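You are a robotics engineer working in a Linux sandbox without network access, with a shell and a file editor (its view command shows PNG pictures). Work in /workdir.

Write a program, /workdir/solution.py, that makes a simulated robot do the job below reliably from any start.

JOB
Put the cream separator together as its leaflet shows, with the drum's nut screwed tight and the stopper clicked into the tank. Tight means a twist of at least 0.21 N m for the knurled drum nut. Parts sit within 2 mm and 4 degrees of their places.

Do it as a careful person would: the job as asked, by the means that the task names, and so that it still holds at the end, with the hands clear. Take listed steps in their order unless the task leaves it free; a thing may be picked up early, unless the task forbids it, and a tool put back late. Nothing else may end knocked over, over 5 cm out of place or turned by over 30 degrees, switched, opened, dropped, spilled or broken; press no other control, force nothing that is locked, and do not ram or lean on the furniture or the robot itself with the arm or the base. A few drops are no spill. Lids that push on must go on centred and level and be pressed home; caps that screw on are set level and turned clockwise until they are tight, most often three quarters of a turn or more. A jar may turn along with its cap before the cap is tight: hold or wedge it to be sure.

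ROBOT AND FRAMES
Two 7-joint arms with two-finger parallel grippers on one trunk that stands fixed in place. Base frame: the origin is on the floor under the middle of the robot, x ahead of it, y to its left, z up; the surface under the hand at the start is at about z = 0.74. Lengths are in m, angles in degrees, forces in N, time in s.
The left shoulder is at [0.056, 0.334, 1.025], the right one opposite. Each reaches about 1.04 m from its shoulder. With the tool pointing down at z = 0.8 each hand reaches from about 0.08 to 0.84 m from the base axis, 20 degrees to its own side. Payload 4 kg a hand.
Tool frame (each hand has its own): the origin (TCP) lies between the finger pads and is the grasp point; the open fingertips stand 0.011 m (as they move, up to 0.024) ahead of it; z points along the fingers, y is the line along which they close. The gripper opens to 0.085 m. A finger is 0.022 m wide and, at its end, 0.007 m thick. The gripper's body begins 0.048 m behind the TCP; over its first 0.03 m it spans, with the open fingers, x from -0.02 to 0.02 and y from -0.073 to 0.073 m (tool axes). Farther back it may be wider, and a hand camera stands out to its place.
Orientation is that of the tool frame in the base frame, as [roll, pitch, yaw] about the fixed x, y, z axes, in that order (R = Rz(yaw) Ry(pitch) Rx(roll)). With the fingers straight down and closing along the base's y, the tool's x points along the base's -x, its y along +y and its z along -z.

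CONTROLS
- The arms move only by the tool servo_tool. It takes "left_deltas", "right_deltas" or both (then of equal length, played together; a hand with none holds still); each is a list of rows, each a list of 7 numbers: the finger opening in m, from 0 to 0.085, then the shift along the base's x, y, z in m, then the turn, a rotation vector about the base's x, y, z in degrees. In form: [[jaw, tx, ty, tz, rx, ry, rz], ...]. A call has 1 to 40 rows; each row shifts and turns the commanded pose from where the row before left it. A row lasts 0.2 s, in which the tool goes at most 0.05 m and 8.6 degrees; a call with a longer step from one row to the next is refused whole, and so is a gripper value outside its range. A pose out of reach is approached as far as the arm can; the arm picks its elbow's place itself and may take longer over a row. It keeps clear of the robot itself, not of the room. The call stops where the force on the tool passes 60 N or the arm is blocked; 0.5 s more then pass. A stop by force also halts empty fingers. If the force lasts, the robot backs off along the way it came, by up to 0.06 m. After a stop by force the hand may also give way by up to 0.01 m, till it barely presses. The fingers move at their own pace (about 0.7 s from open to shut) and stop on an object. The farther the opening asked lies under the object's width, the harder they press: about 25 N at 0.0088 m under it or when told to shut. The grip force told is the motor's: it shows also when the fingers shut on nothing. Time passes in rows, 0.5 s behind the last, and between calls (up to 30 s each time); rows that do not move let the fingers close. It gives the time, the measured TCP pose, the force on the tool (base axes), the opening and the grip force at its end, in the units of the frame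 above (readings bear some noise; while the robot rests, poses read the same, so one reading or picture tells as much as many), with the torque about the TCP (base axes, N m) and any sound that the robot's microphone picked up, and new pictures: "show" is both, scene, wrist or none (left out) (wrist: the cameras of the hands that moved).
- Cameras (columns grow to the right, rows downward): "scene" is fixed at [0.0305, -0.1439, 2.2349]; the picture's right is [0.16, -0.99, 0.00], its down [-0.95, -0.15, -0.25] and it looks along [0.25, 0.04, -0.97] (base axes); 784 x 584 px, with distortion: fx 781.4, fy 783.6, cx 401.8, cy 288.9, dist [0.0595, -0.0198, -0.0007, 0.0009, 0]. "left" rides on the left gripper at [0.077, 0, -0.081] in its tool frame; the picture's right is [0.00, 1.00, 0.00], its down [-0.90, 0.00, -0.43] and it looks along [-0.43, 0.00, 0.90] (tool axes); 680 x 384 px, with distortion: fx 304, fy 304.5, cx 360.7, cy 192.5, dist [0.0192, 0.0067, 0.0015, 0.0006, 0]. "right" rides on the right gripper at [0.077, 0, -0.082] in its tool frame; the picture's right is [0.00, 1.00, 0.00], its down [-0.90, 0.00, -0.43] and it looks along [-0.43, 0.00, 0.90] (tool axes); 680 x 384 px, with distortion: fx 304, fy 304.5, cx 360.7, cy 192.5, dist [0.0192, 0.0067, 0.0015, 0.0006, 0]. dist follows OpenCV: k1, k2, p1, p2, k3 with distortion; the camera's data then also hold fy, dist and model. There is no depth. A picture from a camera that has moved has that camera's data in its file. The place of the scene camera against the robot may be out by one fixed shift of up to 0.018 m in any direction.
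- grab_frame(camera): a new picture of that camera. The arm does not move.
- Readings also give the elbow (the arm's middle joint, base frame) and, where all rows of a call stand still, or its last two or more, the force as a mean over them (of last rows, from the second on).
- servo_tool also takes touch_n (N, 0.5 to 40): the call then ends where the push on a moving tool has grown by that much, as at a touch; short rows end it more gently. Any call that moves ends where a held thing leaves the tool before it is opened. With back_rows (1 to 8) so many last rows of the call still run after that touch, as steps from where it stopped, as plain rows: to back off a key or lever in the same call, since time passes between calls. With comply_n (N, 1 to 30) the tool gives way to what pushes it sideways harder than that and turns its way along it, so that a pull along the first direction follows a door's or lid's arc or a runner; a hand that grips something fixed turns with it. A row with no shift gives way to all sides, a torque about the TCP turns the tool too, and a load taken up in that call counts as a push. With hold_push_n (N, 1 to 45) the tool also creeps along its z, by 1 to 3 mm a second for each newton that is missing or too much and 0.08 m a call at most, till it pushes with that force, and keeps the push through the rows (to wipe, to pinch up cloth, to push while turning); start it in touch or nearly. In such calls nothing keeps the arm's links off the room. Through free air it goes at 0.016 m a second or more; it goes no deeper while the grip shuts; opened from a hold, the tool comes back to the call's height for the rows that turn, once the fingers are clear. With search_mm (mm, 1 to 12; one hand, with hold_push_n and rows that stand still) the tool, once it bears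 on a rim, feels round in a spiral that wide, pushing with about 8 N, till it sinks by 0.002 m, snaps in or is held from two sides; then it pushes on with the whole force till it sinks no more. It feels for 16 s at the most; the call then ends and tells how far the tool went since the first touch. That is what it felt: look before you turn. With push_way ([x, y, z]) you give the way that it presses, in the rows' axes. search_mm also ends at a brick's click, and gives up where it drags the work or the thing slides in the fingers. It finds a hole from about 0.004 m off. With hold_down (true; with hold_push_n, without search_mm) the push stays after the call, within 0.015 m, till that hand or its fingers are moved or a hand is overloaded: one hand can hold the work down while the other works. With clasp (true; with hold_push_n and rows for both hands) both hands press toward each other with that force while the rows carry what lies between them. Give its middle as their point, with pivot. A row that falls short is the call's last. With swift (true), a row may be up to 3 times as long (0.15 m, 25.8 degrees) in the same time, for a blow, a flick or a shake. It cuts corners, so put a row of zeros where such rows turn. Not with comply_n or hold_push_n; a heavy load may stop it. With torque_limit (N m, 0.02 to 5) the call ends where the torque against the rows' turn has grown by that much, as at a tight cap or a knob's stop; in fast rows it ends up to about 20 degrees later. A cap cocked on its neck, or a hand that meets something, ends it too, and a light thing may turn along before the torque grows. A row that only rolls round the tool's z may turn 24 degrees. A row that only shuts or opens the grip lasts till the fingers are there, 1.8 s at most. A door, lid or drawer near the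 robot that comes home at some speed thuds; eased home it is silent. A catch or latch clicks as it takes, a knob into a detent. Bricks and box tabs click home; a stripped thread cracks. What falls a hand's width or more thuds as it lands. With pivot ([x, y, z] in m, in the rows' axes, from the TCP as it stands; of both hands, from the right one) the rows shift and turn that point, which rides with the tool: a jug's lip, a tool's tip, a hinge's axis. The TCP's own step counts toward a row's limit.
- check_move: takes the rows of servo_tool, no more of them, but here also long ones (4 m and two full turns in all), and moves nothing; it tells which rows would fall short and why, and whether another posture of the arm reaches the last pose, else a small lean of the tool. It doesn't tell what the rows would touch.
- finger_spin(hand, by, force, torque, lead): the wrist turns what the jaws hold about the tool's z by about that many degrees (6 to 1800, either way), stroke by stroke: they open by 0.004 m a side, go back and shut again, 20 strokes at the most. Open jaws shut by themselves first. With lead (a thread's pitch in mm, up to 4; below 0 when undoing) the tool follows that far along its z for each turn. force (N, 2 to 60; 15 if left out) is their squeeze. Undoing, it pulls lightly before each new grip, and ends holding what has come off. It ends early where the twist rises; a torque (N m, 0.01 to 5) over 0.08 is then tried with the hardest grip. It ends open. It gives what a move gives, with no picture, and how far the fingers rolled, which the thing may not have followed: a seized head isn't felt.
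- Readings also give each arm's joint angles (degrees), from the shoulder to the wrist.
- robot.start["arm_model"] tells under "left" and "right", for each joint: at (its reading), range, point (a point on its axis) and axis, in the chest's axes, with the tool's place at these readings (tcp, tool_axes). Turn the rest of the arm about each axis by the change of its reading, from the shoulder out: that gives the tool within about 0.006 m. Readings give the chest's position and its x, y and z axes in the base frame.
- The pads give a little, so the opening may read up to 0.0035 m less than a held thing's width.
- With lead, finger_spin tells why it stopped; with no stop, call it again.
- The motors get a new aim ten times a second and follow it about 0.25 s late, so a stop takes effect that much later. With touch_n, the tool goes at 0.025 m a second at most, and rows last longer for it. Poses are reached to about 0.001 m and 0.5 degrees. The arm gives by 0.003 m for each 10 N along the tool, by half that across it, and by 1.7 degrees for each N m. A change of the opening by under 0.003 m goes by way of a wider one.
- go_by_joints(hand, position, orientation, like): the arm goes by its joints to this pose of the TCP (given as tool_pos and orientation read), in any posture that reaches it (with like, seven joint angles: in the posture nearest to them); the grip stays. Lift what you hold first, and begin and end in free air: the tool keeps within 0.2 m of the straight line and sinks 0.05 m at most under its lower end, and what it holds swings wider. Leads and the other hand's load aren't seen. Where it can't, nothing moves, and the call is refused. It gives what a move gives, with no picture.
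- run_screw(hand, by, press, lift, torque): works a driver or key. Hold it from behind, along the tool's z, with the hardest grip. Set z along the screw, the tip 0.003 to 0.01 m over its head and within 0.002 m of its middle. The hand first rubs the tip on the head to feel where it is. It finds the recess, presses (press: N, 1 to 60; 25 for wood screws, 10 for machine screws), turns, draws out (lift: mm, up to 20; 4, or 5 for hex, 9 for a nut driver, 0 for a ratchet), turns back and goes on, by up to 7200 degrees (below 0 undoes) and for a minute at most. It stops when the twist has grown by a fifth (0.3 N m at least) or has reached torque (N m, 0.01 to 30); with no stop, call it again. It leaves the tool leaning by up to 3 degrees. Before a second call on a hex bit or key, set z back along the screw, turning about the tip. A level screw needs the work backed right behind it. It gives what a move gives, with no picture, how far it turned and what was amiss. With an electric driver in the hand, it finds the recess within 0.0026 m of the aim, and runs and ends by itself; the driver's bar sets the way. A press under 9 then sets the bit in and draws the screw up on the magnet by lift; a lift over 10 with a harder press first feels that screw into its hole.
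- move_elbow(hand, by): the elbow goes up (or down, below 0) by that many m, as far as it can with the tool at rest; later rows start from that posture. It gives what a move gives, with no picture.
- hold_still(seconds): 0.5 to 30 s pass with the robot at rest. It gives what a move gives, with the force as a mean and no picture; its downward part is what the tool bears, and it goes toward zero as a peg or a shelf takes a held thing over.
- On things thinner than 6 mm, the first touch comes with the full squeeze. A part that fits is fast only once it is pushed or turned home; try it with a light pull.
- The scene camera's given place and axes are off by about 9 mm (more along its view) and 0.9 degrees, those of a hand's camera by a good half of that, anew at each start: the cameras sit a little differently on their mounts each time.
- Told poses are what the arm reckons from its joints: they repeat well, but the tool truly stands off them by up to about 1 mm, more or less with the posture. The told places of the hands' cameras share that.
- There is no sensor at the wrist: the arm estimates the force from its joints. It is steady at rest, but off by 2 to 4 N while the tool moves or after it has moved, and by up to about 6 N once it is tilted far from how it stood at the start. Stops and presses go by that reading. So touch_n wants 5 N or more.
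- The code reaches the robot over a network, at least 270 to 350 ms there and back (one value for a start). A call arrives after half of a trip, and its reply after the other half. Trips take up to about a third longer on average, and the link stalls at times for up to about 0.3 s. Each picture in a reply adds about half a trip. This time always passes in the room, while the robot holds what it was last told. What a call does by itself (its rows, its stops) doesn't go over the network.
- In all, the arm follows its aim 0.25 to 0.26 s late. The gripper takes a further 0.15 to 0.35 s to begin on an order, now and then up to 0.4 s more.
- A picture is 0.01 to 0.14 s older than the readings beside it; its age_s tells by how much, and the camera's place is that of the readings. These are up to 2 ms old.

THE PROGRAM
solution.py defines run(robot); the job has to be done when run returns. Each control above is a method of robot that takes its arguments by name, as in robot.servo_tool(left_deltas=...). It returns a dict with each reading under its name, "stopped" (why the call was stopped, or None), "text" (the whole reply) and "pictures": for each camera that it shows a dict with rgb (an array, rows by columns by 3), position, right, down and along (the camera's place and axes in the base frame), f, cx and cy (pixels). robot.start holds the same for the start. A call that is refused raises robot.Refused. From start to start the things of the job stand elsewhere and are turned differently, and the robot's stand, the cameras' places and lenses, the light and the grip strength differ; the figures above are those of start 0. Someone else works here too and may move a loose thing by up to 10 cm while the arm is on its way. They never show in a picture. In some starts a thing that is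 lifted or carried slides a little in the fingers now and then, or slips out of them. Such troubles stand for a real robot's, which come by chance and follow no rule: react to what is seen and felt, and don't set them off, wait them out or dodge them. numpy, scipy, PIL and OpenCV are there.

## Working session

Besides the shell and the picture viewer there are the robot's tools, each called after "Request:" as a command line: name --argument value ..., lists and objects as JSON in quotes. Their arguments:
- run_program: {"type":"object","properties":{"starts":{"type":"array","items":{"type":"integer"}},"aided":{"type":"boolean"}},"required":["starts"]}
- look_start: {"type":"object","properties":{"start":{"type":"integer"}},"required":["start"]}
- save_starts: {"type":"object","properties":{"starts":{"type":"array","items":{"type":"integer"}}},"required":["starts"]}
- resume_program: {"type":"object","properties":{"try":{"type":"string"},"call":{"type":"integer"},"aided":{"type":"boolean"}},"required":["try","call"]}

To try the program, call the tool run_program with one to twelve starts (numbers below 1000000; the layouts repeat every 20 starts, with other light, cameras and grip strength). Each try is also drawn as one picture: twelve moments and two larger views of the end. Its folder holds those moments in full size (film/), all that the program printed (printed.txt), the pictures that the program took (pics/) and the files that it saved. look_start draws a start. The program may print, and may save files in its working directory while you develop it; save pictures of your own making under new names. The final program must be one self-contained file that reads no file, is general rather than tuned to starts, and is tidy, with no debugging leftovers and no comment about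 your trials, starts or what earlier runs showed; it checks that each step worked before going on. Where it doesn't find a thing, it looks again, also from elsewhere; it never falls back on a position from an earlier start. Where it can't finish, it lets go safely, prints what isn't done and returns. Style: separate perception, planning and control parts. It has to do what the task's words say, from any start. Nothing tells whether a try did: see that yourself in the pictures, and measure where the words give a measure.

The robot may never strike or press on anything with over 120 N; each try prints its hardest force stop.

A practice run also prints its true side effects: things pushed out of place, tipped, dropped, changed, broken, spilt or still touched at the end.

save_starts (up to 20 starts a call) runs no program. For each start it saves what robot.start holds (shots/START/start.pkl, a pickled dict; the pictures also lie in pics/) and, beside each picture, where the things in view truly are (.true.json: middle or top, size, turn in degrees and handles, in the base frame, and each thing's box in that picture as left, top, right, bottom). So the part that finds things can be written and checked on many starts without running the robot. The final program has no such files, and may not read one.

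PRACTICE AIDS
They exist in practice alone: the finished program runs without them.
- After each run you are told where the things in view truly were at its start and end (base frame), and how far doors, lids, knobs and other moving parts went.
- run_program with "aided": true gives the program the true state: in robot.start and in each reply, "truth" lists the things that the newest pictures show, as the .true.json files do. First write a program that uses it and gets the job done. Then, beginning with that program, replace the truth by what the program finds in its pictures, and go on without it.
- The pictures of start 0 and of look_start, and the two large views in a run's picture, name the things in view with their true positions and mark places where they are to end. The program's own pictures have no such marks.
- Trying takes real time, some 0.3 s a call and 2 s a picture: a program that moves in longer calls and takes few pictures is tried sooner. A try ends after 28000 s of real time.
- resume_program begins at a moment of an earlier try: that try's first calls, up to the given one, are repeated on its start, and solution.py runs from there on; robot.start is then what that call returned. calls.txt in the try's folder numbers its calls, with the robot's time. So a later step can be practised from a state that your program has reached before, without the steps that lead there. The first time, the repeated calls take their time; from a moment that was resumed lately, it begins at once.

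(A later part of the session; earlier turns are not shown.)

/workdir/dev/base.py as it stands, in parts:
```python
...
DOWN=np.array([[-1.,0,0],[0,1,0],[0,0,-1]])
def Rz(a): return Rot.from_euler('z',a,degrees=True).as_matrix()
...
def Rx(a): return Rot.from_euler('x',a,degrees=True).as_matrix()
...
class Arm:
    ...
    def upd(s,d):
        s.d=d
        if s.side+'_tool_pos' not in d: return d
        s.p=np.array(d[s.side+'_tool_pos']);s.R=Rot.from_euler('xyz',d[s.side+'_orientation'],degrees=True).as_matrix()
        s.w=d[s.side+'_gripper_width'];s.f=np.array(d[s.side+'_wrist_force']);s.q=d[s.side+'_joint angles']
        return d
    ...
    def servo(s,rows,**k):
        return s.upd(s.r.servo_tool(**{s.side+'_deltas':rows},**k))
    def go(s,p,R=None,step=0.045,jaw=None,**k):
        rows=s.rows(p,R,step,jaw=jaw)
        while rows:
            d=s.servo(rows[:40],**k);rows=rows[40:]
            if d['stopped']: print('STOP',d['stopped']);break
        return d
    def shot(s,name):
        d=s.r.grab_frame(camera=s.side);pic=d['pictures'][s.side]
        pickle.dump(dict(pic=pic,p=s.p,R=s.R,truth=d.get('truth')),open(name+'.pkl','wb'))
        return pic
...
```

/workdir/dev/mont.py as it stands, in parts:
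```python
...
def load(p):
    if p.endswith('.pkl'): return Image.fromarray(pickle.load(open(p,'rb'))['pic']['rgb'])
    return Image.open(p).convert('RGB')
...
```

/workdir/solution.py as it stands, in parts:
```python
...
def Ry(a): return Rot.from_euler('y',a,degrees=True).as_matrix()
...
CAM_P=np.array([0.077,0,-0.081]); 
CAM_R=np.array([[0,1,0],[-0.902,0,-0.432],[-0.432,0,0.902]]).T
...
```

```bash
cd /workdir; cat > dev/kin.py <<'E'
def rotvec_matrix(v):
    """Rotation matrices (..., 3, 3) of rotation vectors (..., 3) in radians."""
    v = np.asarray(v, float)
    return Rotation.from_rotvec(v.reshape(-1, 3)).as_matrix().reshape(v.shape[:-1] + (3, 3))


class Kinematics:
    def __init__(self, start, side):
        model = start["arm_model"][side]
        chest, axes = np.array(start["chest position"]), np.array(start["chest axes"])
        self.zero = np.array(model["at"])
        self.low, self.high = np.array(model["range"]).T
        self.points = chest + np.array(model["point"]) @ axes
        self.axes = np.array(model["axis"]) @ axes
        self.axes /= np.linalg.norm(self.axes, axis=1)[:, None]
        self.tcp = chest + np.array(model["tcp"]) @ axes
        self.tool = Rotation.from_matrix((np.array(model["tool_axes"]) @ axes).T).as_matrix()
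        self.sign = np.sign(self.axes[0, 2])

    def forward(self, q):
        q = np.atleast_2d(q)
        turns = rotvec_matrix(np.radians(q - self.zero)[:, :, None] * self.axes)
        R, t = np.tile(np.eye(3), (len(q), 1, 1)), np.zeros((len(q), 3))
        points, axes = [], []
        for j in range(7):
            points.append(R @ self.points[j] + t)
            axes.append(R @ self.axes[j])
            R = R @ turns[:, j]
            t = points[-1] - R @ self.points[j]
        return R @ self.tcp + t, R @ self.tool, np.stack(points, 1), np.stack(axes, 1)

    def inverse(self, p, R, swivel=0.0):
        p, R = np.atleast_2d(p), np.reshape(R, (-1, 3, 3))
        reach = p - 0.309 * R[:, :, 2] - self.points[1]
        q = np.tile([0.0, 30.0, swivel, 80.0, 0.0, 70.0, 0.0], (len(p), 1))
        q[:, 0] = self.sign * np.degrees(np.arctan2(reach[:, 1], reach[:, 0])) + swivel * 0.5
        x_axis = self.forward(q)[1][:, :, 0]
        q[:, 6] = self.sign * np.degrees(np.arctan2(R[:, 1, 0], R[:, 0, 0]) - np.arctan2(x_axis[:, 1], x_axis[:, 0]))
        free = [0, 1, 3, 4, 5, 6]
        for _ in range(25):
            tcp, tool, points, axes = self.forward(q)
            error = np.hstack([p - tcp, 0.3 * Rotation.from_matrix(R @ tool.transpose(0, 2, 1)).as_rotvec()])
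            J = np.concatenate([np.cross(axes, tcp[:, None] - points), 0.3 * axes], 2)[:, free]
            step = np.linalg.solve(J @ J.transpose(0, 2, 1) + 1e-4 * np.eye(6), J @ error[:, :, None])[:, :, 0]
            step *= np.minimum(1, 0.4 / (np.abs(step).max(1, keepdims=True) + 1e-9))
            q[:, free] += np.degrees(step)
            q[:, 3] = np.maximum(q[:, 3], 3.0)
        q[:, 6] = (q[:, 6] + 180) % 360 - 180
        margin = np.minimum(q - self.low, self.high - q).min(1)
        return q, np.where(np.abs(error).max(1) < 3e-4, margin, -1.0)
E
(cat dev/base.py; echo "Rotation=Rot"; cat dev/kin.py) > dev/lib0.py
cat > dev/t1.py <<'E'
from lib0 import *
np.set_printoptions(precision=1,suppress=True,linewidth=150)
d=pickle.load(open('shots/0/start.pkl','rb'))
for s,sg in(('right',-1),('left',1)):
    K=Kinematics(d,s)
    print(K.forward(K.zero)[0]*1000,d[s+'_tool_pos'])
    for p in [(0.43,0.40*sg,0.77),(0.3,0.05*sg,0.77),(0.5,-0.04,0.93),(0.62,0,0.93),(0.75,0.2*sg,0.78),(0.5,0,1.2),(0.45,0.25*sg,1.2)]:
        for yaw in (0,90*sg):
            q,m=K.inverse(p,Rz(yaw)@DOWN);print(s,p,yaw,q[0],m,K.forward(q)[2][0,3]*1000)
E
python3 dev/t1.py
cat dev/lib0.py > solution.py; cat >> solution.py <<'E'
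def run(robot):
    np.set_printoptions(precision=1,suppress=True,linewidth=150)
    R=Arm(robot,'right');K=Kinematics(robot.start,'right')
    def gj(p,Rm):
        q,m=K.inverse(p,Rm);t=R.d['t'];t0=time.time()
        R.upd(robot.go_by_joints(hand='right',position=list(map(float,p)),orientation=Rot.from_matrix(Rm).as_euler('xyz',degrees=True).tolist(),like=q[0].tolist()))
        print('gj',q[0],m,np.array(R.q),(R.p-p)*1000,R.d['t']-t,time.time()-t0,R.d['stopped'])
    def sv(p,Rm=None):
        t=R.d['t'];t0=time.time();R.go(p,Rm);print('sv',np.array(R.q),(R.p-p)*1000,R.d['right_elbow'],R.d['t']-t,time.time()-t0)
    Rm=Rz(-90)@DOWN
    gj(np.array([0.43,-0.36,1.0]),Rm); print(R.d['text'])
    for i in range(3):
        sv([0.43,-0.36,0.88],Rm);sv([0.43,-0.36,1.0],Rm)
    d=robot.grab_frame(camera='right');print(d['text'],d.keys())
    gj(np.array([0.43,-0.41,0.88]),Rm);R.shot('cham_a')
    gj(np.array([0.43,-0.38,0.90]),Rx(22)@Rm);R.shot('cham_b')
    gj(np.array([0.43,-0.30,0.95]),Rm)
    sv([0.65,-0.3,1.0],Rm);sv([0.5,-0.05,1.0],Rm);sv([0.5,-0.05,1.0],Rz(-170)@DOWN);sv([0.4,-0.2,1.0],Rz(-20)@DOWN)
    R.upd(robot.move_elbow(hand='right',by=0.1));print(R.d['text'])
    for i in range(4):
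        R.servo([[0.085,0,0,0,0,0,0]]);print(R.p*1000,R.q)
    for i in range(6):
        R.servo([[0.085,0.0004,0,0,0,0,0]]);print(R.p*1000,R.q)
    for w in (0.06,0.04,0.02,0.0):
        R.servo([[w,0,0,0,0,0,0]]);print(R.w,R.d['t']);R.shot('jaw%02d'%(w*1000))
E
```

```text
[[ 423.4 -180.6 1070.5]] [0.4232, -0.1808, 1.0705]
right (0.43, -0.4, 0.77) 0 [ -11.    35.9    0.   119.8    0.    24.4 -169. ] [6.] [ 301.3 -382.  1365.8]
right (0.43, -0.4, 0.77) -90 [-11.   35.9   0.  119.8   0.   24.4 100.9] [25.2] [ 301.3 -381.9 1365.8]
right (0.3, -0.05, 0.77) 0 [ 49.2  35.4   0.  121.2   0.   23.4 130.8] [23.8] [ 223.4 -149.  1367.9]
right (0.3, -0.05, 0.77) -90 [ 49.2  35.4   0.  121.2   0.   23.4  40.8] [23.8] [ 223.4 -149.  1367.9]
right (0.5, -0.04, 0.93) 0 [ 33.2  34.9   0.   79.6  -0.   65.5 146.8] [28.2] [ 264.4 -202.4 1370. ]
right (0.5, -0.04, 0.93) -90 [33.2 34.9  0.  79.6 -0.  65.5 56.8] [51.5] [ 264.5 -202.4 1369.9]
right (0.62, 0, 0.93) 0 [ 30.4  53.3   0.   43.4  -0.   83.3 149.6] [25.4] [ 354.  -163.8 1276.1]
right (0.62, 0, 0.93) -90 [30.4 53.3  0.  43.4 -0.  83.3 59.6] [33.7] [ 354.1 -163.7 1276.1]
right (0.75, -0.2, 0.78) 0 [ 10.5  70.5   0.   33.4  -0.   76.1 169.5] [5.5] [ 451.2 -262.5 1165. ]
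right (0.75, -0.2, 0.78) -90 [10.5 70.5  0.  33.4 -0.  76.1 79.4] [31.4] [ 451.2 -262.4 1165. ]
right (0.5, 0, 1.2) 0 [ 36.7  44.7   0.    9.1   0.  126.2 143.3] [-9.2] [ 300.7 -157.1 1323.8]
right (0.5, 0, 1.2) -90 [ 36.7  44.8   0.    9.    0.  126.2  53.3] [-9.2] [ 300.8 -157.  1323.6]
right (0.45, -0.25, 1.2) 0 [ 11.4  12.7   0.   63.7  -0.  103.6 168.6] [6.4] [ 151.8 -316.9 1435.3]
right (0.45, -0.25, 1.2) -90 [ 11.4  12.7   0.   63.7  -0.  103.6  78.6] [13.4] [ 151.8 -316.9 1435.3]
[[ 397.6  231.1 1104.3]] [0.3977, 0.2309, 1.1043]
left (0.43, 0.4, 0.77) 0 [ -10.9   35.9    0.   119.7   -0.    24.4 -169.1] [5.9] [ 301.2  382.  1365.7]
left (0.43, 0.4, 0.77) 90 [-10.9  35.9   0.  119.7  -0.   24.4 100.9] [25.3] [ 301.2  382.  1365.7]
left (0.3, 0.05, 0.77) 0 [ 49.2  35.4   0.  121.1  -0.   23.5 130.8] [23.9] [ 223.3  149.1 1367.8]
left (0.3, 0.05, 0.77) 90 [ 49.2  35.4   0.  121.1  -0.   23.5  40.8] [23.9] [ 223.3  149.2 1367.8]
left (0.5, -0.04, 0.93) 0 [ 40.   41.3   0.   67.6  -0.   71.2 140.1] [34.9] [ 276.2  156.  1341.1]
left (0.5, -0.04, 0.93) 90 [39.9 41.3  0.  67.6 -0.  71.1 50.1] [45.9] [ 276.2  156.1 1341.1]
left (0.62, 0, 0.93) 0 [ 30.4  53.4   0.   43.2  -0.   83.4 149.6] [25.4] [ 354.1  163.7 1275.6]
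left (0.62, 0, 0.93) 90 [30.4 53.4  0.  43.2 -0.  83.4 59.6] [33.6] [ 354.1  163.8 1275.6]
left (0.75, 0.2, 0.78) 0 [ 10.6  70.6   0.   33.2  -0.   76.2 169.4] [5.6] [ 451.1  262.5 1164.4]
left (0.75, 0.2, 0.78) 90 [10.6 70.6  0.  33.2 -0.  76.2 79.4] [31.2] [ 451.1  262.6 1164.4]
left (0.5, 0, 1.2) 0 [ 36.8  45.1   0.    8.3  -0.  126.6 143.3] [-9.6] [ 301.8  156.3 1322.1]
left (0.5, 0, 1.2) 90 [ 36.7  45.    0.    8.4  -0.  126.6  53.3] [-9.6] [ 301.7  156.4 1322.2]
left (0.45, 0.25, 1.2) 0 [ 11.4  12.7   0.   63.6   0.  103.7 168.6] [6.4] [ 151.9  317.  1435.2]
left (0.45, 0.25, 1.2) 90 [ 11.4  12.7   0.   63.6   0.  103.7  78.6] [13.3] [ 151.9  317.  1435.2]
```

Request:
run_program --starts '[0]'

```text
start 0: the program ran to its end; ended at 56 s after 36 calls; force stops 0; side effects: none; picture: runs/005_start0/film.png
truly, at the start (base frame, m): drum base middle [0.546, 0.146, 0.793], turned 11.0 degrees; red sealing ring middle [0.504, 0.342, 0.761], turned -90.0 degrees; cone disc middle [0.314, 0.337, 0.771], turned -90.0 degrees; cone disc middle [0.314, 0.242, 0.771], turned -90.0 degrees; cone disc middle [0.314, 0.147, 0.771], turned -90.0 degrees; cone disc middle [0.404, 0.337, 0.771], turned -90.0 degrees; cone disc middle [0.404, 0.242, 0.771], turned -90.0 degrees; white parting disc middle [0.404, 0.147, 0.781], turned -90.0 degrees; drum hood middle [0.504, 0.242, 0.777], turned -90.0 degrees; blue skim milk spout middle [0.317, -0.255, 0.761], turned -88.0 degrees; yellow cream spout middle [0.484, -0.242, 0.762], turned -88.0 degrees; white float chamber middle [0.431, -0.442, 0.761], turned 99.0 degrees; red float middle [0.289, -0.055, 0.754], turned 82.0 degrees; milk tank middle [0.715, -0.403, 0.79], turned -92.0 degrees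; knurled drum nut middle [0.595, 0.029, 0.746], turned 179.0 degrees; tank stopper middle [0.712, -0.15, 0.798], turned -111.0 degrees
truly, at the end (base frame, m): drum base middle [0.546, 0.146, 0.793], turned 11.0 degrees; red sealing ring middle [0.504, 0.342, 0.761], turned -90.0 degrees; cone disc middle [0.314, 0.337, 0.771], turned -90.0 degrees; cone disc middle [0.314, 0.242, 0.771], turned -90.0 degrees; cone disc middle [0.314, 0.147, 0.771], turned -90.0 degrees; cone disc middle [0.404, 0.337, 0.771], turned -90.0 degrees; cone disc middle [0.404, 0.242, 0.771], turned -90.0 degrees; white parting disc middle [0.404, 0.147, 0.781], turned -90.0 degrees; drum hood middle [0.504, 0.242, 0.777], turned -90.0 degrees; blue skim milk spout middle [0.317, -0.255, 0.761], turned -88.0 degrees; yellow cream spout middle [0.484, -0.242, 0.762], turned -88.0 degrees; white float chamber middle [0.431, -0.442, 0.761], turned 99.0 degrees; red float middle [0.289, -0.055, 0.754], turned 82.0 degrees; milk tank middle [0.715, -0.403, 0.79], turned -92.0 degrees; knurled drum nut middle [0.595, 0.029, 0.746], turned 179.0 degrees; tank stopper middle [0.712, -0.15, 0.798], turned -111.0 degrees
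ict_keys(['stopped', 'text', 'taken', 'pictures'])
gj [-12.4  22.2   0.  113.5  -0.   44.3 102.4] [31.5] [-12.9  22.3  -0.6 113.4   0.3  44.5 102.2] [-0.4 -0.6 -0.2] 2.8000000000000007 1.8789615631103516 None
gj [-24.4  25.2   0.  108.8 -23.8  57.7 129.3] [36.2] [-24.   25.3   0.4 108.6 -23.8  58.  129.2] [ 0.1 -0.4  0.2] 3.0 1.5730228424072266 None
gj [  4.4  14.9   0.  108.3  -0.   56.8  85.6] [36.7] [  4.4  14.9  -0.2 108.2   0.1  57.   85.4] [-0.3 -0.2 -0.1] 3.8999999999999986 3.387080430984497 None
sv [ 2.7 41.4  0.  54.3  0.  84.3 87.3] [ 0.2 -0.3 -0.1] [0.338, -0.3222, 1.3409] 2.0 1.641080617904663
sv [31.1 31.  -2.1 73.   1.1 75.9 56.7] [ 0.7 -0.2  0.7] [0.2478, -0.223, 1.3861] 3.1000000000000014 3.480727434158325
sv [ 41.   30.8  14.8  74.   -7.9  76.  -16.1] [-1.9  0.8 -0.2] [0.2269, -0.1919, 1.3849] 3.6999999999999993 2.370882749557495
sv [ 10.   11.  -12.9 103.6   2.7  65.4 136. ] [-0.6  0.7 -0.9] [0.1391, -0.3219, 1.438] 4.799999999999997 4.6160056591033936
t: 36.9
left_tool_pos: [0.3979, 0.2306, 1.1044]
left_orientation: [179.9, 0.1, 180.0]
left_wrist_force: [-0.5, -1.1, 1.1]
left_wrist_torque: [0.0, 0.02, -0.02]
left_gripper_width: 0.0851
left_grasp_force: 0.0
left_joint angles: [-42.9, 26.7, -90.3, 88.6, 26.8, 91.3, 133.2]
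left_elbow: [0.1862, 0.4629, 1.4031]
right_tool_pos: [0.3998, -0.1994, 0.9992]
right_orientation: [179.9, 0.2, 159.8]
right_wrist_force: [0.3, -0.2, 0.7]
right_wrist_torque: [0.11, -0.22, 0.07]
right_gripper_width: 0.0851
right_grasp_force: 0.1
right_joint angles: [10.0, 11.1, -12.9, 103.6, 2.7, 65.4, 136.0]
right_elbow: [0.1391, -0.3219, 1.438]
right hand out of reach, approached as far as the arm can: row 1
chest position: [0.0001, 0.0001, 1.0248]
chest axes: [[1.0, 0.0, 0.0], [0.0, 1.0, 0.0], [0.0, 0.0, 1.0]]
[ 399.8 -199.4  999.2] [10.0, 11.0, -12.9, 103.6, 2.7, 65.4, 136.0]
[ 399.8 -199.4  999.3] [10.0, 11.0, -12.9, 103.6, 2.7, 65.4, 136.0]
[ 399.8 -199.4  999.2] [10.0, 11.0, -12.9, 103.6, 2.7, 65.4, 136.0]
[ 399.8 -199.4  999.2] [10.0, 11.0, -12.9, 103.6, 2.7, 65.4, 136.0]
[ 399.8 -199.4  999.2] [10.0, 11.0, -12.9, 103.6, 2.7, 65.4, 136.0]
[ 400.7 -199.4  999.4] [10.0, 11.2, -12.9, 103.4, 2.8, 65.5, 136.0]
[ 400.7 -199.4  999.3] [10.0, 11.2, -12.9, 103.4, 2.8, 65.5, 136.0]
[ 402.  -199.3  999.4] [10.0, 11.3, -12.9, 103.3, 2.8, 65.5, 136.0]
[ 401.9 -199.3  999.4] [10.0, 11.3, -12.9, 103.3, 2.8, 65.5, 136.0]
[ 401.9 -199.3  999.4] [10.0, 11.3, -12.9, 103.3, 2.8, 65.5, 136.0]
0.06 49.4
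0.0399 51.5
0.0201 53.6
0.0 55.7
```

```bash
cd /workdir; cat $(ls -d runs/*|tail -1)/printed.txt | grep -v ^left_ | grep -v ^chest
```

```text
gj [ -4.9  11.5   0.  102.5  -0.   66.   94.9] [42.5] [ -5.3  11.6  -0.7 102.2   0.3  66.3  94.5] [0.1 0.1 0. ] 3.5 2.3528385162353516 None
t: 3.5
right_tool_pos: [0.4301, -0.3599, 1.0]
right_orientation: [-179.8, 0.1, 90.1]
right_wrist_force: [0.7, 0.7, 0.3]
right_wrist_torque: [-0.04, 0.11, 0.06]
right_gripper_width: 0.0851
right_grasp_force: 0.0
right_joint angles: [-5.3, 11.6, -0.7, 102.2, 0.3, 66.3, 94.5]
right_elbow: [0.1439, -0.343, 1.4371]
sv [ -5.8  21.4  -1.2 114.9   0.7  43.7  94.2] [-0.6 -0.1  0.3] [0.212, -0.351, 1.4169] 1.4000000000000004 1.0379340648651123
sv [ -6.4  11.4  -1.9 102.6   0.4  65.6  94.4] [ 0.9  0.1 -0.1] [0.142, -0.345, 1.4369] 1.5 0.9668631553649902
sv [ -4.9  21.7  -0.1 114.6   0.   44.1  94.8] [-0.7  0.3 -1.1] [0.2142, -0.3491, 1.4162] 1.5999999999999996 1.9790871143341064
sv [ -5.4  11.2  -0.7 102.6   0.1  65.8  94.7] [0.  0.4 1.5] [0.1399, -0.343, 1.438] 1.5 0.9989502429962158
sv [ -5.8  21.7  -1.1 114.5   0.6  44.1  94.4] [ 0.  -1.  -0.8] [0.214, -0.3509, 1.416] 1.5 1.105569839477539
sv [ -6.3  11.5  -1.8 102.3   0.4  66.1  94.3] [0.5 0.4 0.9] [0.143, -0.3449, 1.4368] 1.5 1.1880559921264648
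taken dict_keys(['stopped', 'text', 'taken', 'pictures'])
gj [-12.4  22.2   0.  113.5  -0.   44.3 102.4] [31.5] [-12.9  22.3  -0.6 113.4   0.3  44.5 102.2] [-0.4 -0.6 -0.2] 2.8000000000000007 1.8789615631103516 None
gj [-24.4  25.2   0.  108.8 -23.8  57.7 129.3] [36.2] [-24.   25.3   0.4 108.6 -23.8  58.  129.2] [ 0.1 -0.4  0.2] 3.0 1.5730228424072266 None
gj [  4.4  14.9   0.  108.3  -0.   56.8  85.6] [36.7] [  4.4  14.9  -0.2 108.2   0.1  57.   85.4] [-0.3 -0.2 -0.1] 3.8999999999999986 3.387080430984497 None
sv [ 2.7 41.4  0.  54.3  0.  84.3 87.3] [ 0.2 -0.3 -0.1] [0.338, -0.3222, 1.3409] 2.0 1.641080617904663
sv [31.1 31.  -2.1 73.   1.1 75.9 56.7] [ 0.7 -0.2  0.7] [0.2478, -0.223, 1.3861] 3.1000000000000014 3.480727434158325
sv [ 41.   30.8  14.8  74.   -7.9  76.  -16.1] [-1.9  0.8 -0.2] [0.2269, -0.1919, 1.3849] 3.6999999999999993 2.370882749557495
sv [ 10.   11.  -12.9 103.6   2.7  65.4 136. ] [-0.6  0.7 -0.9] [0.1391, -0.3219, 1.438] 4.799999999999997 4.6160056591033936
t: 36.9
right_tool_pos: [0.3998, -0.1994, 0.9992]
right_orientation: [179.9, 0.2, 159.8]
right_wrist_force: [0.3, -0.2, 0.7]
right_wrist_torque: [0.11, -0.22, 0.07]
right_gripper_width: 0.0851
right_grasp_force: 0.1
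right_joint angles: [10.0, 11.1, -12.9, 103.6, 2.7, 65.4, 136.0]
right_elbow: [0.1391, -0.3219, 1.438]
right hand out of reach, approached as far as the arm can: row 1
[ 399.8 -199.4  999.2] [10.0, 11.0, -12.9, 103.6, 2.7, 65.4, 136.0]
[ 399.8 -199.4  999.3] [10.0, 11.0, -12.9, 103.6, 2.7, 65.4, 136.0]
[ 399.8 -199.4  999.2] [10.0, 11.0, -12.9, 103.6, 2.7, 65.4, 136.0]
[ 399.8 -199.4  999.2] [10.0, 11.0, -12.9, 103.6, 2.7, 65.4, 136.0]
[ 399.8 -199.4  999.2] [10.0, 11.0, -12.9, 103.6, 2.7, 65.4, 136.0]
[ 400.7 -199.4  999.4] [10.0, 11.2, -12.9, 103.4, 2.8, 65.5, 136.0]
[ 400.7 -199.4  999.3] [10.0, 11.2, -12.9, 103.4, 2.8, 65.5, 136.0]
[ 402.  -199.3  999.4] [10.0, 11.3, -12.9, 103.3, 2.8, 65.5, 136.0]
[ 401.9 -199.3  999.4] [10.0, 11.3, -12.9, 103.3, 2.8, 65.5, 136.0]
[ 401.9 -199.3  999.4] [10.0, 11.3, -12.9, 103.3, 2.8, 65.5, 136.0]
0.06 49.4
0.0399 51.5
0.0201 53.6
0.0 55.7
```

```bash
cd /workdir
cat > dev/geo.py <<'E'
import numpy as np, cv2, pickle, json, glob
from scipy.spatial.transform import Rotation as Rot
class V:
    def __init__(s,pic,mount):
        s.pic=pic;s.mount=mount;s.R0=np.array([pic['right'],pic['down'],pic['along']]).T;s.p0=np.array(pic['position'])
        s.R0=Rot.from_matrix(s.R0).as_matrix()
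        s.im=cv2.GaussianBlur(pic['rgb'].astype(np.float32),(0,0),0.6)
        s.gx=cv2.Sobel(s.im,-1,1,0)/8;s.gy=cv2.Sobel(s.im,-1,0,1)/8
        s.dark=cv2.dilate(cv2.morphologyEx((s.im.max(2)<-1).astype('uint8'),cv2.MORPH_OPEN,np.ones((5,5))),np.ones((5,5)))
    def pose(s,m=None):
        m=s.mount if m is None else m
        return s.R0@Rot.from_rotvec(m[3:]).as_matrix(),s.p0+s.R0@m[:3]
    def proj(s,P,m=None):
        R,p=s.pose(m);c=(P-p)@R;x=c[...,0]/c[...,2];y=c[...,1]/c[...,2];k1,k2,p1,p2,k3=s.pic['dist'];r2=x*x+y*y
        g=1+r2*(k1+r2*(k2+r2*k3))
        return np.stack([s.pic['f']*(x*g+2*p1*x*y+p2*(r2+2*x*x))+s.pic['cx'],s.pic['fy']*(y*g+p1*(r2+2*y*y)+2*p2*x*y)+s.pic['cy']],-1)
    def samp(s,im,px):
        sh=px.shape[:-1];px=px.reshape(-1,2).astype(np.float32);n=len(px);w=1000;pad=(-n)%w
        px=np.vstack([px,np.zeros((pad,2),np.float32)]).reshape(-1,w,2)
        o=cv2.remap(im,px,None,cv2.INTER_LINEAR,borderMode=cv2.BORDER_CONSTANT)
        return o.reshape(n+pad,-1)[:n].reshape(sh+(-1,))
    def normal(s,P,T):
        a=s.proj(P);t=s.proj(P+1e-4*T)-a;t/=np.linalg.norm(t,axis=-1,keepdims=True)+1e-12
        return a,np.stack([t[...,1],-t[...,0]],-1)
    def strength(s,a,n):
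        return np.linalg.norm(s.samp(s.gx,a)*n[...,:1]+s.samp(s.gy,a)*n[...,1:],axis=-1)
    def measure(s,P,T,reach):
        a,n=s.normal(P,T);o=np.arange(-reach,reach+.01,.25)
        px=a[:,None]+o[None,:,None]*n[:,None];g=s.strength(px,n[:,None])
        pk=np.zeros_like(g,bool);pk[:,1:-1]=(g[:,1:-1]>=g[:,:-2])&(g[:,1:-1]>g[:,2:])
        sc=np.where(pk,np.sqrt(g)*np.exp(-.5*(o/reach*1.3)**2),0);i=sc.argmax(1);r=np.arange(len(a))
        ok=(sc[r,i]>0)&(g[r,i]>2.5)&(a[:,0]>4)&(a[:,0]<675)&(a[:,1]>4)&(a[:,1]<379)
        c=a+o[i][:,None]*n
        w=np.arange(-1.5,1.51,.25);gg=s.strength(c[:,None]+w[None,:,None]*n[:,None],n[:,None]);gg=np.maximum(gg-0.6*gg[:,6:7],0)
        c=c+((gg*w).sum(1)/(gg.sum(1)+1e-9))[:,None]*n
        return c,n,ok
def circle(n=90):
    a=np.linspace(0,2*np.pi,n,endpoint=False);return np.stack([np.cos(a),np.sin(a),0*a],1),np.stack([-np.sin(a),np.cos(a),0*a],1)
def load(f,mount): return V(pickle.load(open(f,'rb'))['pic'],mount)
def hough(views,c,rs,zs):
    U,T=circle(72);out=np.zeros((len(zs),len(rs)))
    for v in views:
        P=c+rs[None,:,None,None]*U+zs[:,None,None,None]*np.array([0,0,1.])
        a,n=v.normal(P,T);g=v.strength(a,n);gt=v.strength(a,n[...,::-1]*[1,-1]);g=np.maximum(g-gt,0);out+=(g/(g+6)).mean(-1)
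    return out/len(views)
def ba(views,objs,mount,reaches,free_mount=True,free_circ=(),vis=None):
    """objs: list of dict(c=np.array3, circ=np.array (k,2) shared, fix=sigma)"""
    U,T=circle(72);c0=[o['c'].copy() for o in objs]
    for reach in reaches:
        obs=[]
        for v in views:
            for o in objs:
                for k in range(len(o['circ'])):
                    r,z=o['circ'][k];P=o['c']+r*U+[0,0,z]
                    if ((P-v.pose()[1])@v.pose()[0][:,2]).min()<0.05: continue
                    m,n,ok=v.measure(P,T,reach)
                    if vis: ok&=vis(v,o,k,P)
                    if ok.sum()>10: obs.append((v,o,k,U[ok],m[ok],n[ok]))
        ps=[(mount,i) for i in range(6)] if free_mount else []
        ps+=[(o['c'],i) for o in objs for i in range(2)]+[(c.reshape(-1),i) for c in free_circ for i in range(c.size)]
        def res(): return np.concatenate([((v.proj(o['c']+o['circ'][k][0]*u+[0,0,o['circ'][k][1]])-m)*n).sum(1) for v,o,k,u,m,n in obs])
        r0=res();J=[]
        for a,i in ps: a[i]+=1e-6;J.append((res()-r0)/1e-6);a[i]-=1e-6
        J=np.array(J).T;d=np.zeros(len(ps))
        for _ in range(8):
            r=r0+J@d;w=1/(1+(r/(reach/4))**2)**2
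            d=-np.linalg.solve((J.T*w)@J+np.eye(len(ps))*1e4,(J.T*w)@r0)
        for (a,i),x in zip(ps,d): a[i]+=x
    print('n',len(r),'med',np.median(abs(r)).round(3),'mount',(mount[:3]*1000).round(2),np.degrees(mount[3:]).round(2))
def draw(v,objs,scale=2):
    im=cv2.resize((255*(v.pic['rgb']/255.)**.75).astype('uint8'),None,fx=scale,fy=scale,interpolation=cv2.INTER_CUBIC);U,T=circle(48)
    for o in objs:
        for r,z in o['circ']:
            for p in v.proj(o['c']+r*U+[0,0,z]):
                if abs(p).max()<2000: cv2.circle(im,tuple(int(x) for x in ((p+.5)*scale-.5)*16),16,(0,255,0),-1,cv2.LINE_AA,4)
    return im[::-1,::-1]
E
cat > dev/g1.py <<'E'
from geo import *
from PIL import Image
mount=np.zeros(6)
D='runs/004_start0/'
views=[load(D+n+'.pkl',mount) for n in 'base_a base_b base_c hood_a hood_b hood_c disc_a disc_b disc_c hous_a hous_b hous_c nut_b'.split()]
T=json.load(open('shots/0/pics/000_scene.true.json'))['things']
C={'cone disc':np.array([[.029,.001]]),'white parting disc':np.array([[.029,.001]]),'red sealing ring':np.array([[.036,.004]]),'drum hood':np.array([[.017,.057]]),'knurled drum nut':np.array([[.0145,.013]])}
objs=[dict(n=t['name'],c=np.array(t['centre'][:2]+t['foot_top_z'][:1]),circ=C[t['name']]) for t in T if t['name'] in C]
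c0=[o['c'].copy() for o in objs]
# coarse mount search
U,Tn=circle(36)
from scipy.optimize import minimize
def score(m):
    mount[:]=m;s=0
    for v in views:
        P=np.array([o['c']+o['circ'][0][0]*U+[0,0,o['circ'][0][1]] for o in objs]);a,n=v.normal(P,Tn);g=v.strength(a,n);s+=(g/(g+6)).sum()
    return s
best=max((score(np.array([x,y,z,0,0,0])),x,y,z) for x in np.arange(-.01,.011,.002) for y in np.arange(-.01,.011,.002) for z in np.arange(-.009,.01,.003))
print(best);mount[:3]=best[1:]
ba(views,objs,mount,[5,4,3,3,2,2,2])
for o,c in zip(objs,c0): print(o['n'],((o['c']-c)*1000).round(1))
Image.fromarray(np.vstack([np.hstack([draw(views[i],objs,1.5) for i in r]) for r in((3,4),(6,8))])).save('v/a.png')
pickle.dump((mount,objs),open('v/g1.pkl','wb'))
E
python3 dev/g1.py
```

```text
(np.float64(920.1236368837795), np.float64(-0.002), np.float64(-0.006), np.float64(0.003000000000000001))
n 2803 med 0.441 mount [-13.12  -5.73   1.7 ] [-0.21 -0.31 -1.09]
red sealing ring [ -1.  -12.6   0. ]
cone disc [ -1.  -13.7   0. ]
cone disc [ -1.  -12.7   0. ]
cone disc [  0.9 -13.6   0. ]
cone disc [ -0.7 -12.7   0. ]
cone disc [ -0.8 -12.6   0. ]
white parting disc [ -0.8 -12.8   0. ]
drum hood [ -1.5 -13.    0. ]
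knurled drum nut [ -0.3 -12.7   0. ]
```

View /workdir/v/a.png

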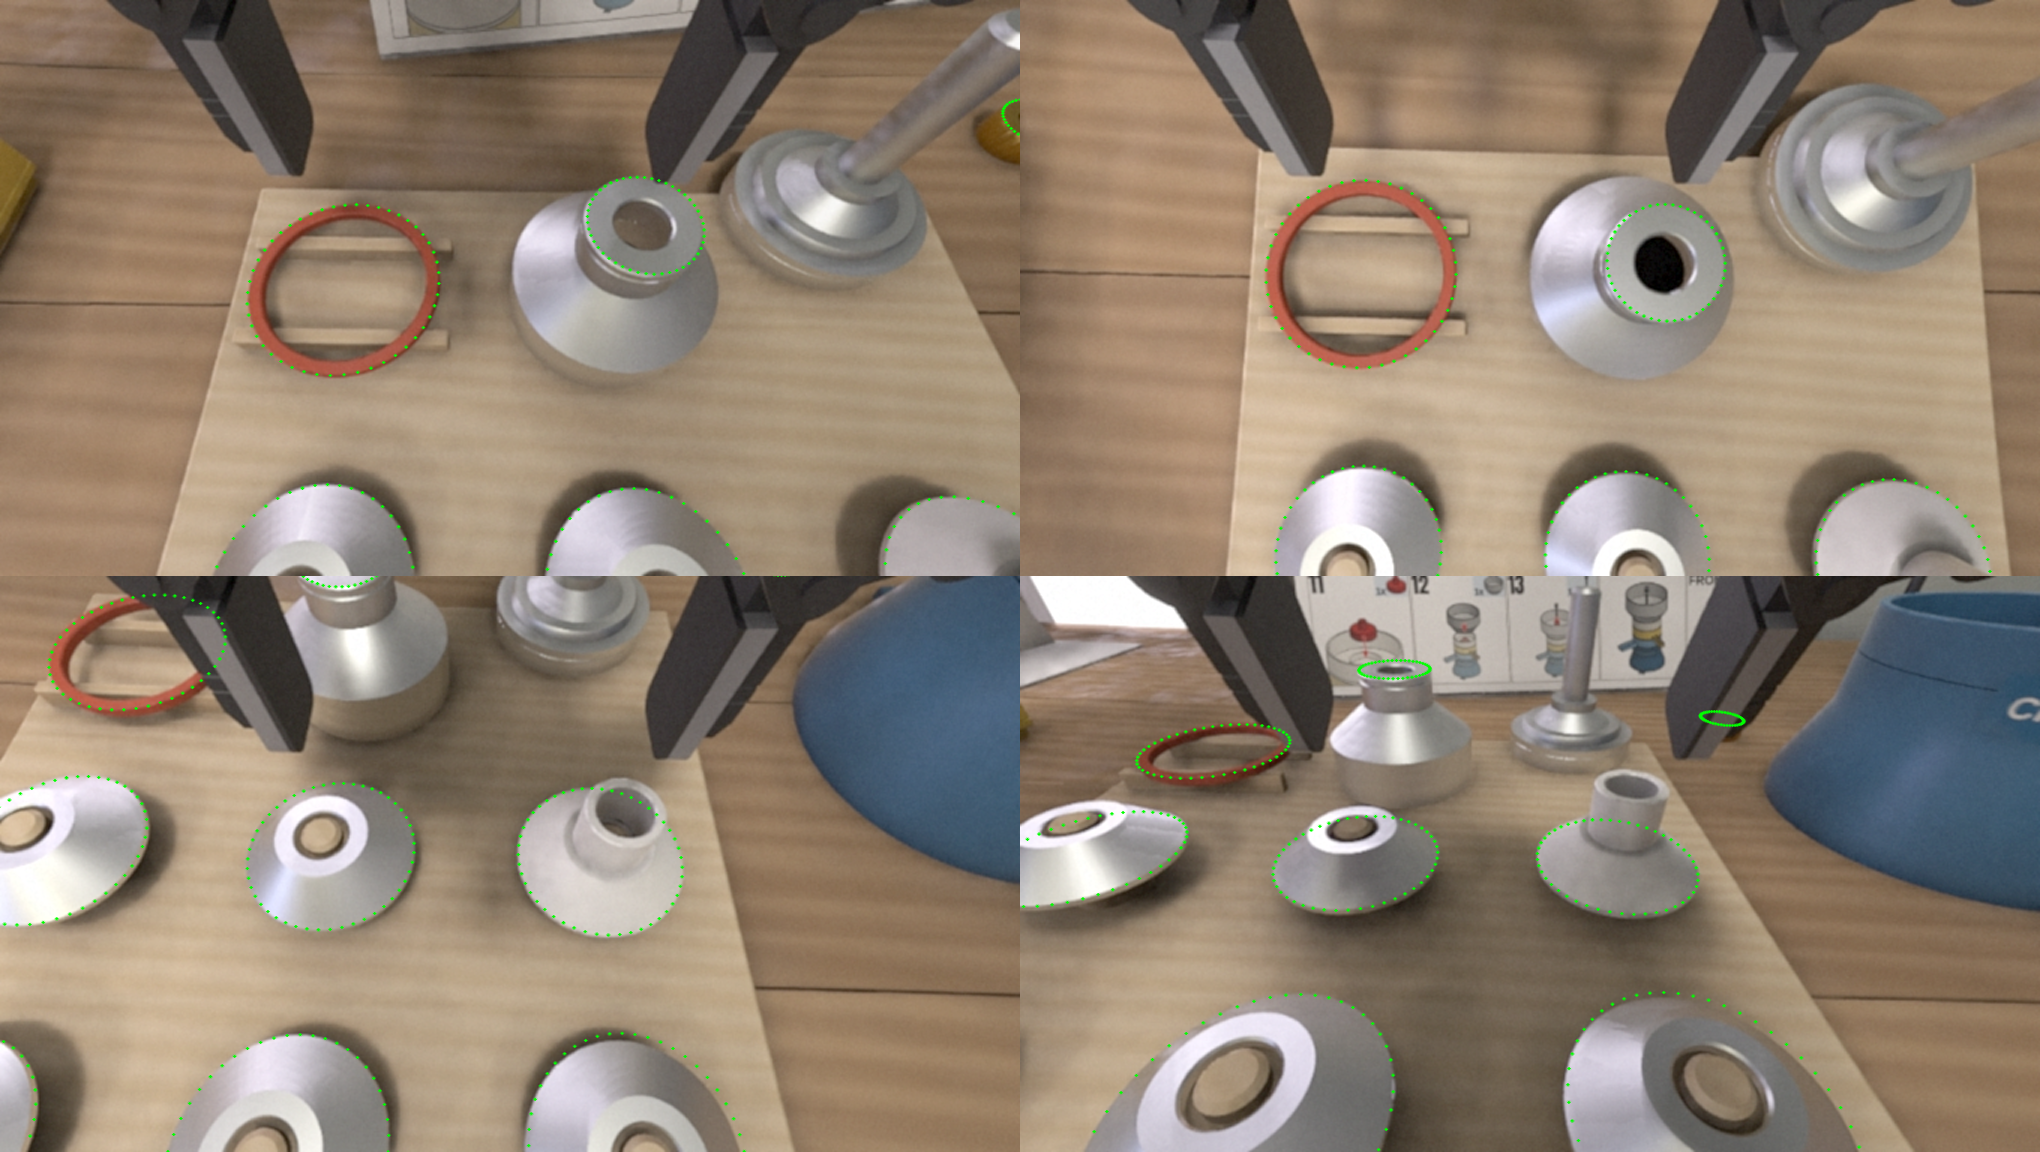

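```bash
cd /workdir; cat dev/lib0.py > solution.py; cat >> solution.py <<'E'
def run(robot):
    np.set_printoptions(precision=1,suppress=True,linewidth=150)
    A={s:Arm(robot,s) for s in('left','right')};K={s:Kinematics(robot.start,s) for s in A}
    def gj(s,p,Rm):
        q,m=K[s].inverse(p,Rm)
        if m[0]<4: return False
        try: A[s].upd(robot.go_by_joints(hand=s,position=list(map(float,p)),orientation=Rot.from_matrix(Rm).as_euler('xyz',degrees=True).tolist(),like=q[0].tolist()))
        except robot.Refused as e: print('refused',e);return False
        if A[s].d['stopped']: print(A[s].d['stopped'])
        return True
    def views(s,name,T,d,lst,zmin):
        for yaw,pit in lst:
            Rm=Rz(yaw)@Ry(pit)@DOWN;dd=d
            while True:
                p=np.array(T)-Rm@CAM_R[:,2]*dd-Rm@CAM_P
                if p[2]>=zmin and (p+Rm@CAM_P)[2]>zmin+0.03: break
                dd+=0.005
            w=p-0.31*Rm[:,2]
            if min(w[1],p[1],(p+Rm@CAM_P)[1])<-0.44 or w[0]<0.2 or K[s].inverse(p,Rm)[1][0]<4: print('skip',name,yaw,pit);continue
            gj(s,p+[0,0,0.07],Rm)
            if gj(s,p,Rm):
                A[s].shot(f'{s}_{name}_{yaw}_{pit}');A[s].go(p+[0,0,0.07])
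    gj('right',np.array([0.35,-0.36,1.1]),Rz(-90)@DOWN)
    views('left','hb',[0.52,0.2,0.78],0.19,[(20,0),(90,0),(90,20),(150,10),(260,0),(270,-20)],0.87)
    views('left','disc',[0.37,0.2,0.77],0.15,[(90,0),(90,20),(180,0),(170,-30),(260,0)],0.85)
    views('left','ring',[0.504,0.34,0.76],0.15,[(90,10),(270,-10)],0.85)
    views('left','hous',[0.49,-0.04,0.85],0.17,[(0,0),(60,15),(120,0),(180,10),(250,0),(300,-15)],0.90)
    gj('left',np.array([0.35,0.36,1.1]),Rz(90)@DOWN)
    views('right','hous',[0.49,-0.04,0.85],0.17,[(0,0),(-60,15),(-120,0),(-180,10),(-250,0),(-300,-15)],0.90)
    views('right','nut',[0.595,0.03,0.75],0.18,[(-180,15),(-270,0),(-90,15)],0.90)
    views('right','float',[0.289,-0.055,0.75],0.14,[(-90,0),(-170,10),(-270,-20)],0.85)
    views('right','blue',[0.317,-0.22,0.77],0.17,[(-90,0),(-170,10),(-270,-10),(-90,-25)],0.85)
    views('right','yel',[0.484,-0.21,0.77],0.17,[(-20,0),(-170,10),(-270,-10),(-90,15)],0.89)
    views('right','cham',[0.431,-0.442,0.77],0.18,[(-30,0),(-90,0),(-150,0),(-90,-25),(-90,12)],0.85)
    views('right','tank',[0.715,-0.403,0.80],0.22,[(-30,0),(-90,0),(-130,0),(-70,-25),(-20,-35)],0.89)
    views('right','stop',[0.712,-0.15,0.80],0.17,[(-20,-10),(-300,0),(-320,-35),(-20,-45)],0.90)
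    gj('right',np.array([0.35,-0.36,1.1]),Rz(-90)@DOWN)
E
```

```text
(no output)
```

Request:
run_program --starts '[0]'

```text
start 0: the program ran to its end; ended at 476 s after 195 calls; force stops 0; side effects: none; picture: runs/006_start0/film.png
truly, at the start (base frame, m): drum base middle [0.546, 0.146, 0.793], turned 11.0 degrees; red sealing ring middle [0.504, 0.342, 0.761], turned -90.0 degrees; cone disc middle [0.314, 0.337, 0.771], turned -90.0 degrees; cone disc middle [0.314, 0.242, 0.771], turned -90.0 degrees; cone disc middle [0.314, 0.147, 0.771], turned -90.0 degrees; cone disc middle [0.404, 0.337, 0.771], turned -90.0 degrees; cone disc middle [0.404, 0.242, 0.771], turned -90.0 degrees; white parting disc middle [0.404, 0.147, 0.781], turned -90.0 degrees; drum hood middle [0.504, 0.242, 0.777], turned -90.0 degrees; blue skim milk spout middle [0.317, -0.255, 0.761], turned -88.0 degrees; yellow cream spout middle [0.484, -0.242, 0.762], turned -88.0 degrees; white float chamber middle [0.431, -0.442, 0.761], turned 99.0 degrees; red float middle [0.289, -0.055, 0.754], turned 82.0 degrees; milk tank middle [0.715, -0.403, 0.79], turned -92.0 degrees; knurled drum nut middle [0.595, 0.029, 0.746], turned 179.0 degrees; tank stopper middle [0.712, -0.15, 0.798], turned -111.0 degrees
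truly, at the end (base frame, m): drum base middle [0.546, 0.146, 0.793], turned 11.0 degrees; red sealing ring middle [0.504, 0.342, 0.761], turned -90.0 degrees; cone disc middle [0.314, 0.337, 0.771], turned -90.0 degrees; cone disc middle [0.314, 0.242, 0.771], turned -90.0 degrees; cone disc middle [0.314, 0.147, 0.771], turned -90.0 degrees; cone disc middle [0.404, 0.337, 0.771], turned -90.0 degrees; cone disc middle [0.404, 0.242, 0.771], turned -90.0 degrees; white parting disc middle [0.404, 0.147, 0.781], turned -90.0 degrees; drum hood middle [0.504, 0.242, 0.777], turned -90.0 degrees; blue skim milk spout middle [0.317, -0.255, 0.761], turned -88.0 degrees; yellow cream spout middle [0.484, -0.242, 0.762], turned -88.0 degrees; white float chamber middle [0.431, -0.442, 0.761], turned 99.0 degrees; red float middle [0.289, -0.055, 0.754], turned 82.0 degrees; milk tank middle [0.715, -0.403, 0.79], turned -92.0 degrees; knurled drum nut middle [0.595, 0.029, 0.746], turned 179.0 degrees; tank stopper middle [0.712, -0.15, 0.798], turned -111.0 degrees
skip blue -170 10
skip cham -30 0
skip cham -90 0
skip cham -150 0
skip cham -90 12
```

```bash
cd /workdir; ls runs/006_start0/*.pkl | xargs -n1 basename | tr '\n' ' '
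```

```text
left_disc_170_-30.pkl left_disc_180_0.pkl left_disc_260_0.pkl left_disc_90_0.pkl left_disc_90_20.pkl left_hb_150_10.pkl left_hb_20_0.pkl left_hb_260_0.pkl left_hb_270_-20.pkl left_hb_90_0.pkl left_hb_90_20.pkl left_hous_0_0.pkl left_hous_120_0.pkl left_hous_180_10.pkl left_hous_250_0.pkl left_hous_300_-15.pkl left_hous_60_15.pkl left_ring_270_-10.pkl left_ring_90_10.pkl right_blue_-270_-10.pkl right_blue_-90_-25.pkl right_blue_-90_0.pkl right_cham_-90_-25.pkl right_float_-170_10.pkl right_float_-270_-20.pkl right_float_-90_0.pkl right_hous_-120_0.pkl right_hous_-180_10.pkl right_hous_-250_0.pkl right_hous_-300_-15.pkl right_hous_-60_15.pkl right_hous_0_0.pkl right_nut_-180_15.pkl right_nut_-270_0.pkl right_nut_-90_15.pkl right_stop_-20_-10.pkl right_stop_-20_-45.pkl right_stop_-300_0.pkl right_stop_-320_-35.pkl right_tank_-130_0.pkl right_tank_-20_-35.pkl right_tank_-30_0.pkl right_tank_-70_-25.pkl right_tank_-90_0.pkl right_yel_-170_10.pkl right_yel_-20_0.pkl right_yel_-270_-10.pkl right_yel_-90_15.pkl 
```

```bash
cd /workdir
cat > dev/g2.py <<'E'
from geo import *
from PIL import Image,ImageDraw
mL,objs=pickle.load(open('v/g1.pkl','rb'))
mL[0]+=0.0128
for o in objs:o['c'][1]+=0.0128
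views=[load(f,mL) for f in glob.glob('runs/006_start0/left_*.pkl')]
views+=[load('runs/004_start0/'+n+'.pkl',mL) for n in 'base_a base_b base_c hood_a hood_b hood_c disc_a disc_b disc_c hous_a hous_b hous_c nut_b'.split()]
ba(views,objs,mL,[5,4,3,3,2,2])
T=json.load(open('shots/0/pics/000_scene.true.json'))['things']
for o in objs: print(o['n'],(o['c']*1000).round(1))
pickle.dump((mL,objs),open('v/g2.pkl','wb'))
def near(views,c,dmax=.25):
    out=[]
    for v in views:
        R,p=v.pose();a=v.proj(c)
        if 0.05<(c-p)@R[:,2]<dmax and 60<a[0]<620 and 40<a[1]<300: out.append(v)
    return out
def hplot(views,c,rmax,h,name,k=8):
    vs=near(views,c+[0,0,h/2]);rs=np.arange(0.002,rmax,.00025);zs=np.arange(-.004,h+.004,.00025)
    H=hough(vs,c,rs,zs);im=cv2.resize(cv2.applyColorMap(np.clip(H/H.max()*255,0,255).astype('uint8')[::-1],cv2.COLORMAP_INFERNO)[...,::-1],None,fx=k/4,fy=k/4)
    im=Image.fromarray(im);d=ImageDraw.Draw(im);d.text((3,3),name+str(len(vs)),fill='white')
    from scipy.ndimage import maximum_filter
    pk=np.argwhere((H==maximum_filter(H,9))&(H>.4*H.max()));pk=sorted(pk,key=lambda p:-H[tuple(p)])[:12]
    print(name,[(round(rs[j]*1e3,2).item(),round(zs[i]*1e3,2).item(),round(H[i,j],2).item()) for i,j in pk])
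    return im
if __name__=='__main__':
  ims=[hplot(views,objs[5]['c'],.034,.016,'disc'),hplot(views,objs[6]['c'],.034,.034,'part'),hplot(views,objs[0]['c'],.04,.007,'ring'),hplot(views,objs[7]['c'],.04,.058,'hood'),hplot(views,np.array([.546,.146,.749]),.04,.09,'base')]
  W=Image.new('RGB',(sum(i.size[0] for i in ims),max(i.size[1] for i in ims)));x=0
  for i in ims: W.paste(i,(x,0));x+=i.size[0]
  W.save('v/a.png')
E
python3 dev/g2.py
```

```text
n 8469 med 0.437 mount [ 0.31 -4.32  2.35] [-0.   -0.32 -1.04]
red sealing ring [503.8 342.6 759. ]
cone disc [314.6 336.8 764. ]
cone disc [313.8 242.9 764. ]
cone disc [313.6 148.  764. ]
cone disc [403.9 337.7 764. ]
cone disc [403.7 242.7 764. ]
white parting disc [403.5 147.8 764. ]
drum hood [503.5 242.2 749. ]
knurled drum nut [594.9  29.2 740. ]
disc [(8.75, 13.75, 0.88), (6.25, 14.0, 0.81), (15.0, 14.0, 0.72), (29.0, 1.5, 0.67)]
part [(8.5, 31.75, 0.83), (29.0, 1.75, 0.72), (11.5, 32.5, 0.63), (14.75, 14.5, 0.46), (12.25, 15.5, 0.38), (11.75, 11.0, 0.38), (12.5, 18.25, 0.37), (15.75, 20.75, 0.35)]
ring [(31.0, 4.25, 0.66), (35.75, 4.0, 0.65), (30.25, 1.5, 0.61), (34.75, -1.75, 0.53), (27.75, -3.5, 0.34), (22.5, 10.5, 0.32), (23.75, -1.5, 0.31), (18.0, -0.5, 0.29), (17.0, 9.75, 0.27)]
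hood [(8.5, 56.0, 0.84), (17.0, 56.0, 0.72), (36.5, 24.25, 0.61), (17.75, 41.25, 0.47), (13.0, 49.5, 0.36), (15.5, 50.75, 0.36)]
base [(37.0, 13.25, 0.69), (23.0, 18.25, 0.53), (28.75, 18.25, 0.52), (6.25, 87.5, 0.5), (8.0, 85.25, 0.5), (30.75, 15.25, 0.46), (30.25, 10.0, 0.43), (13.5, 31.25, 0.41), (31.25, 6.75, 0.4), (13.75, 26.75, 0.4), (8.0, 31.25, 0.4), (33.25, 23.25, 0.38)]
```

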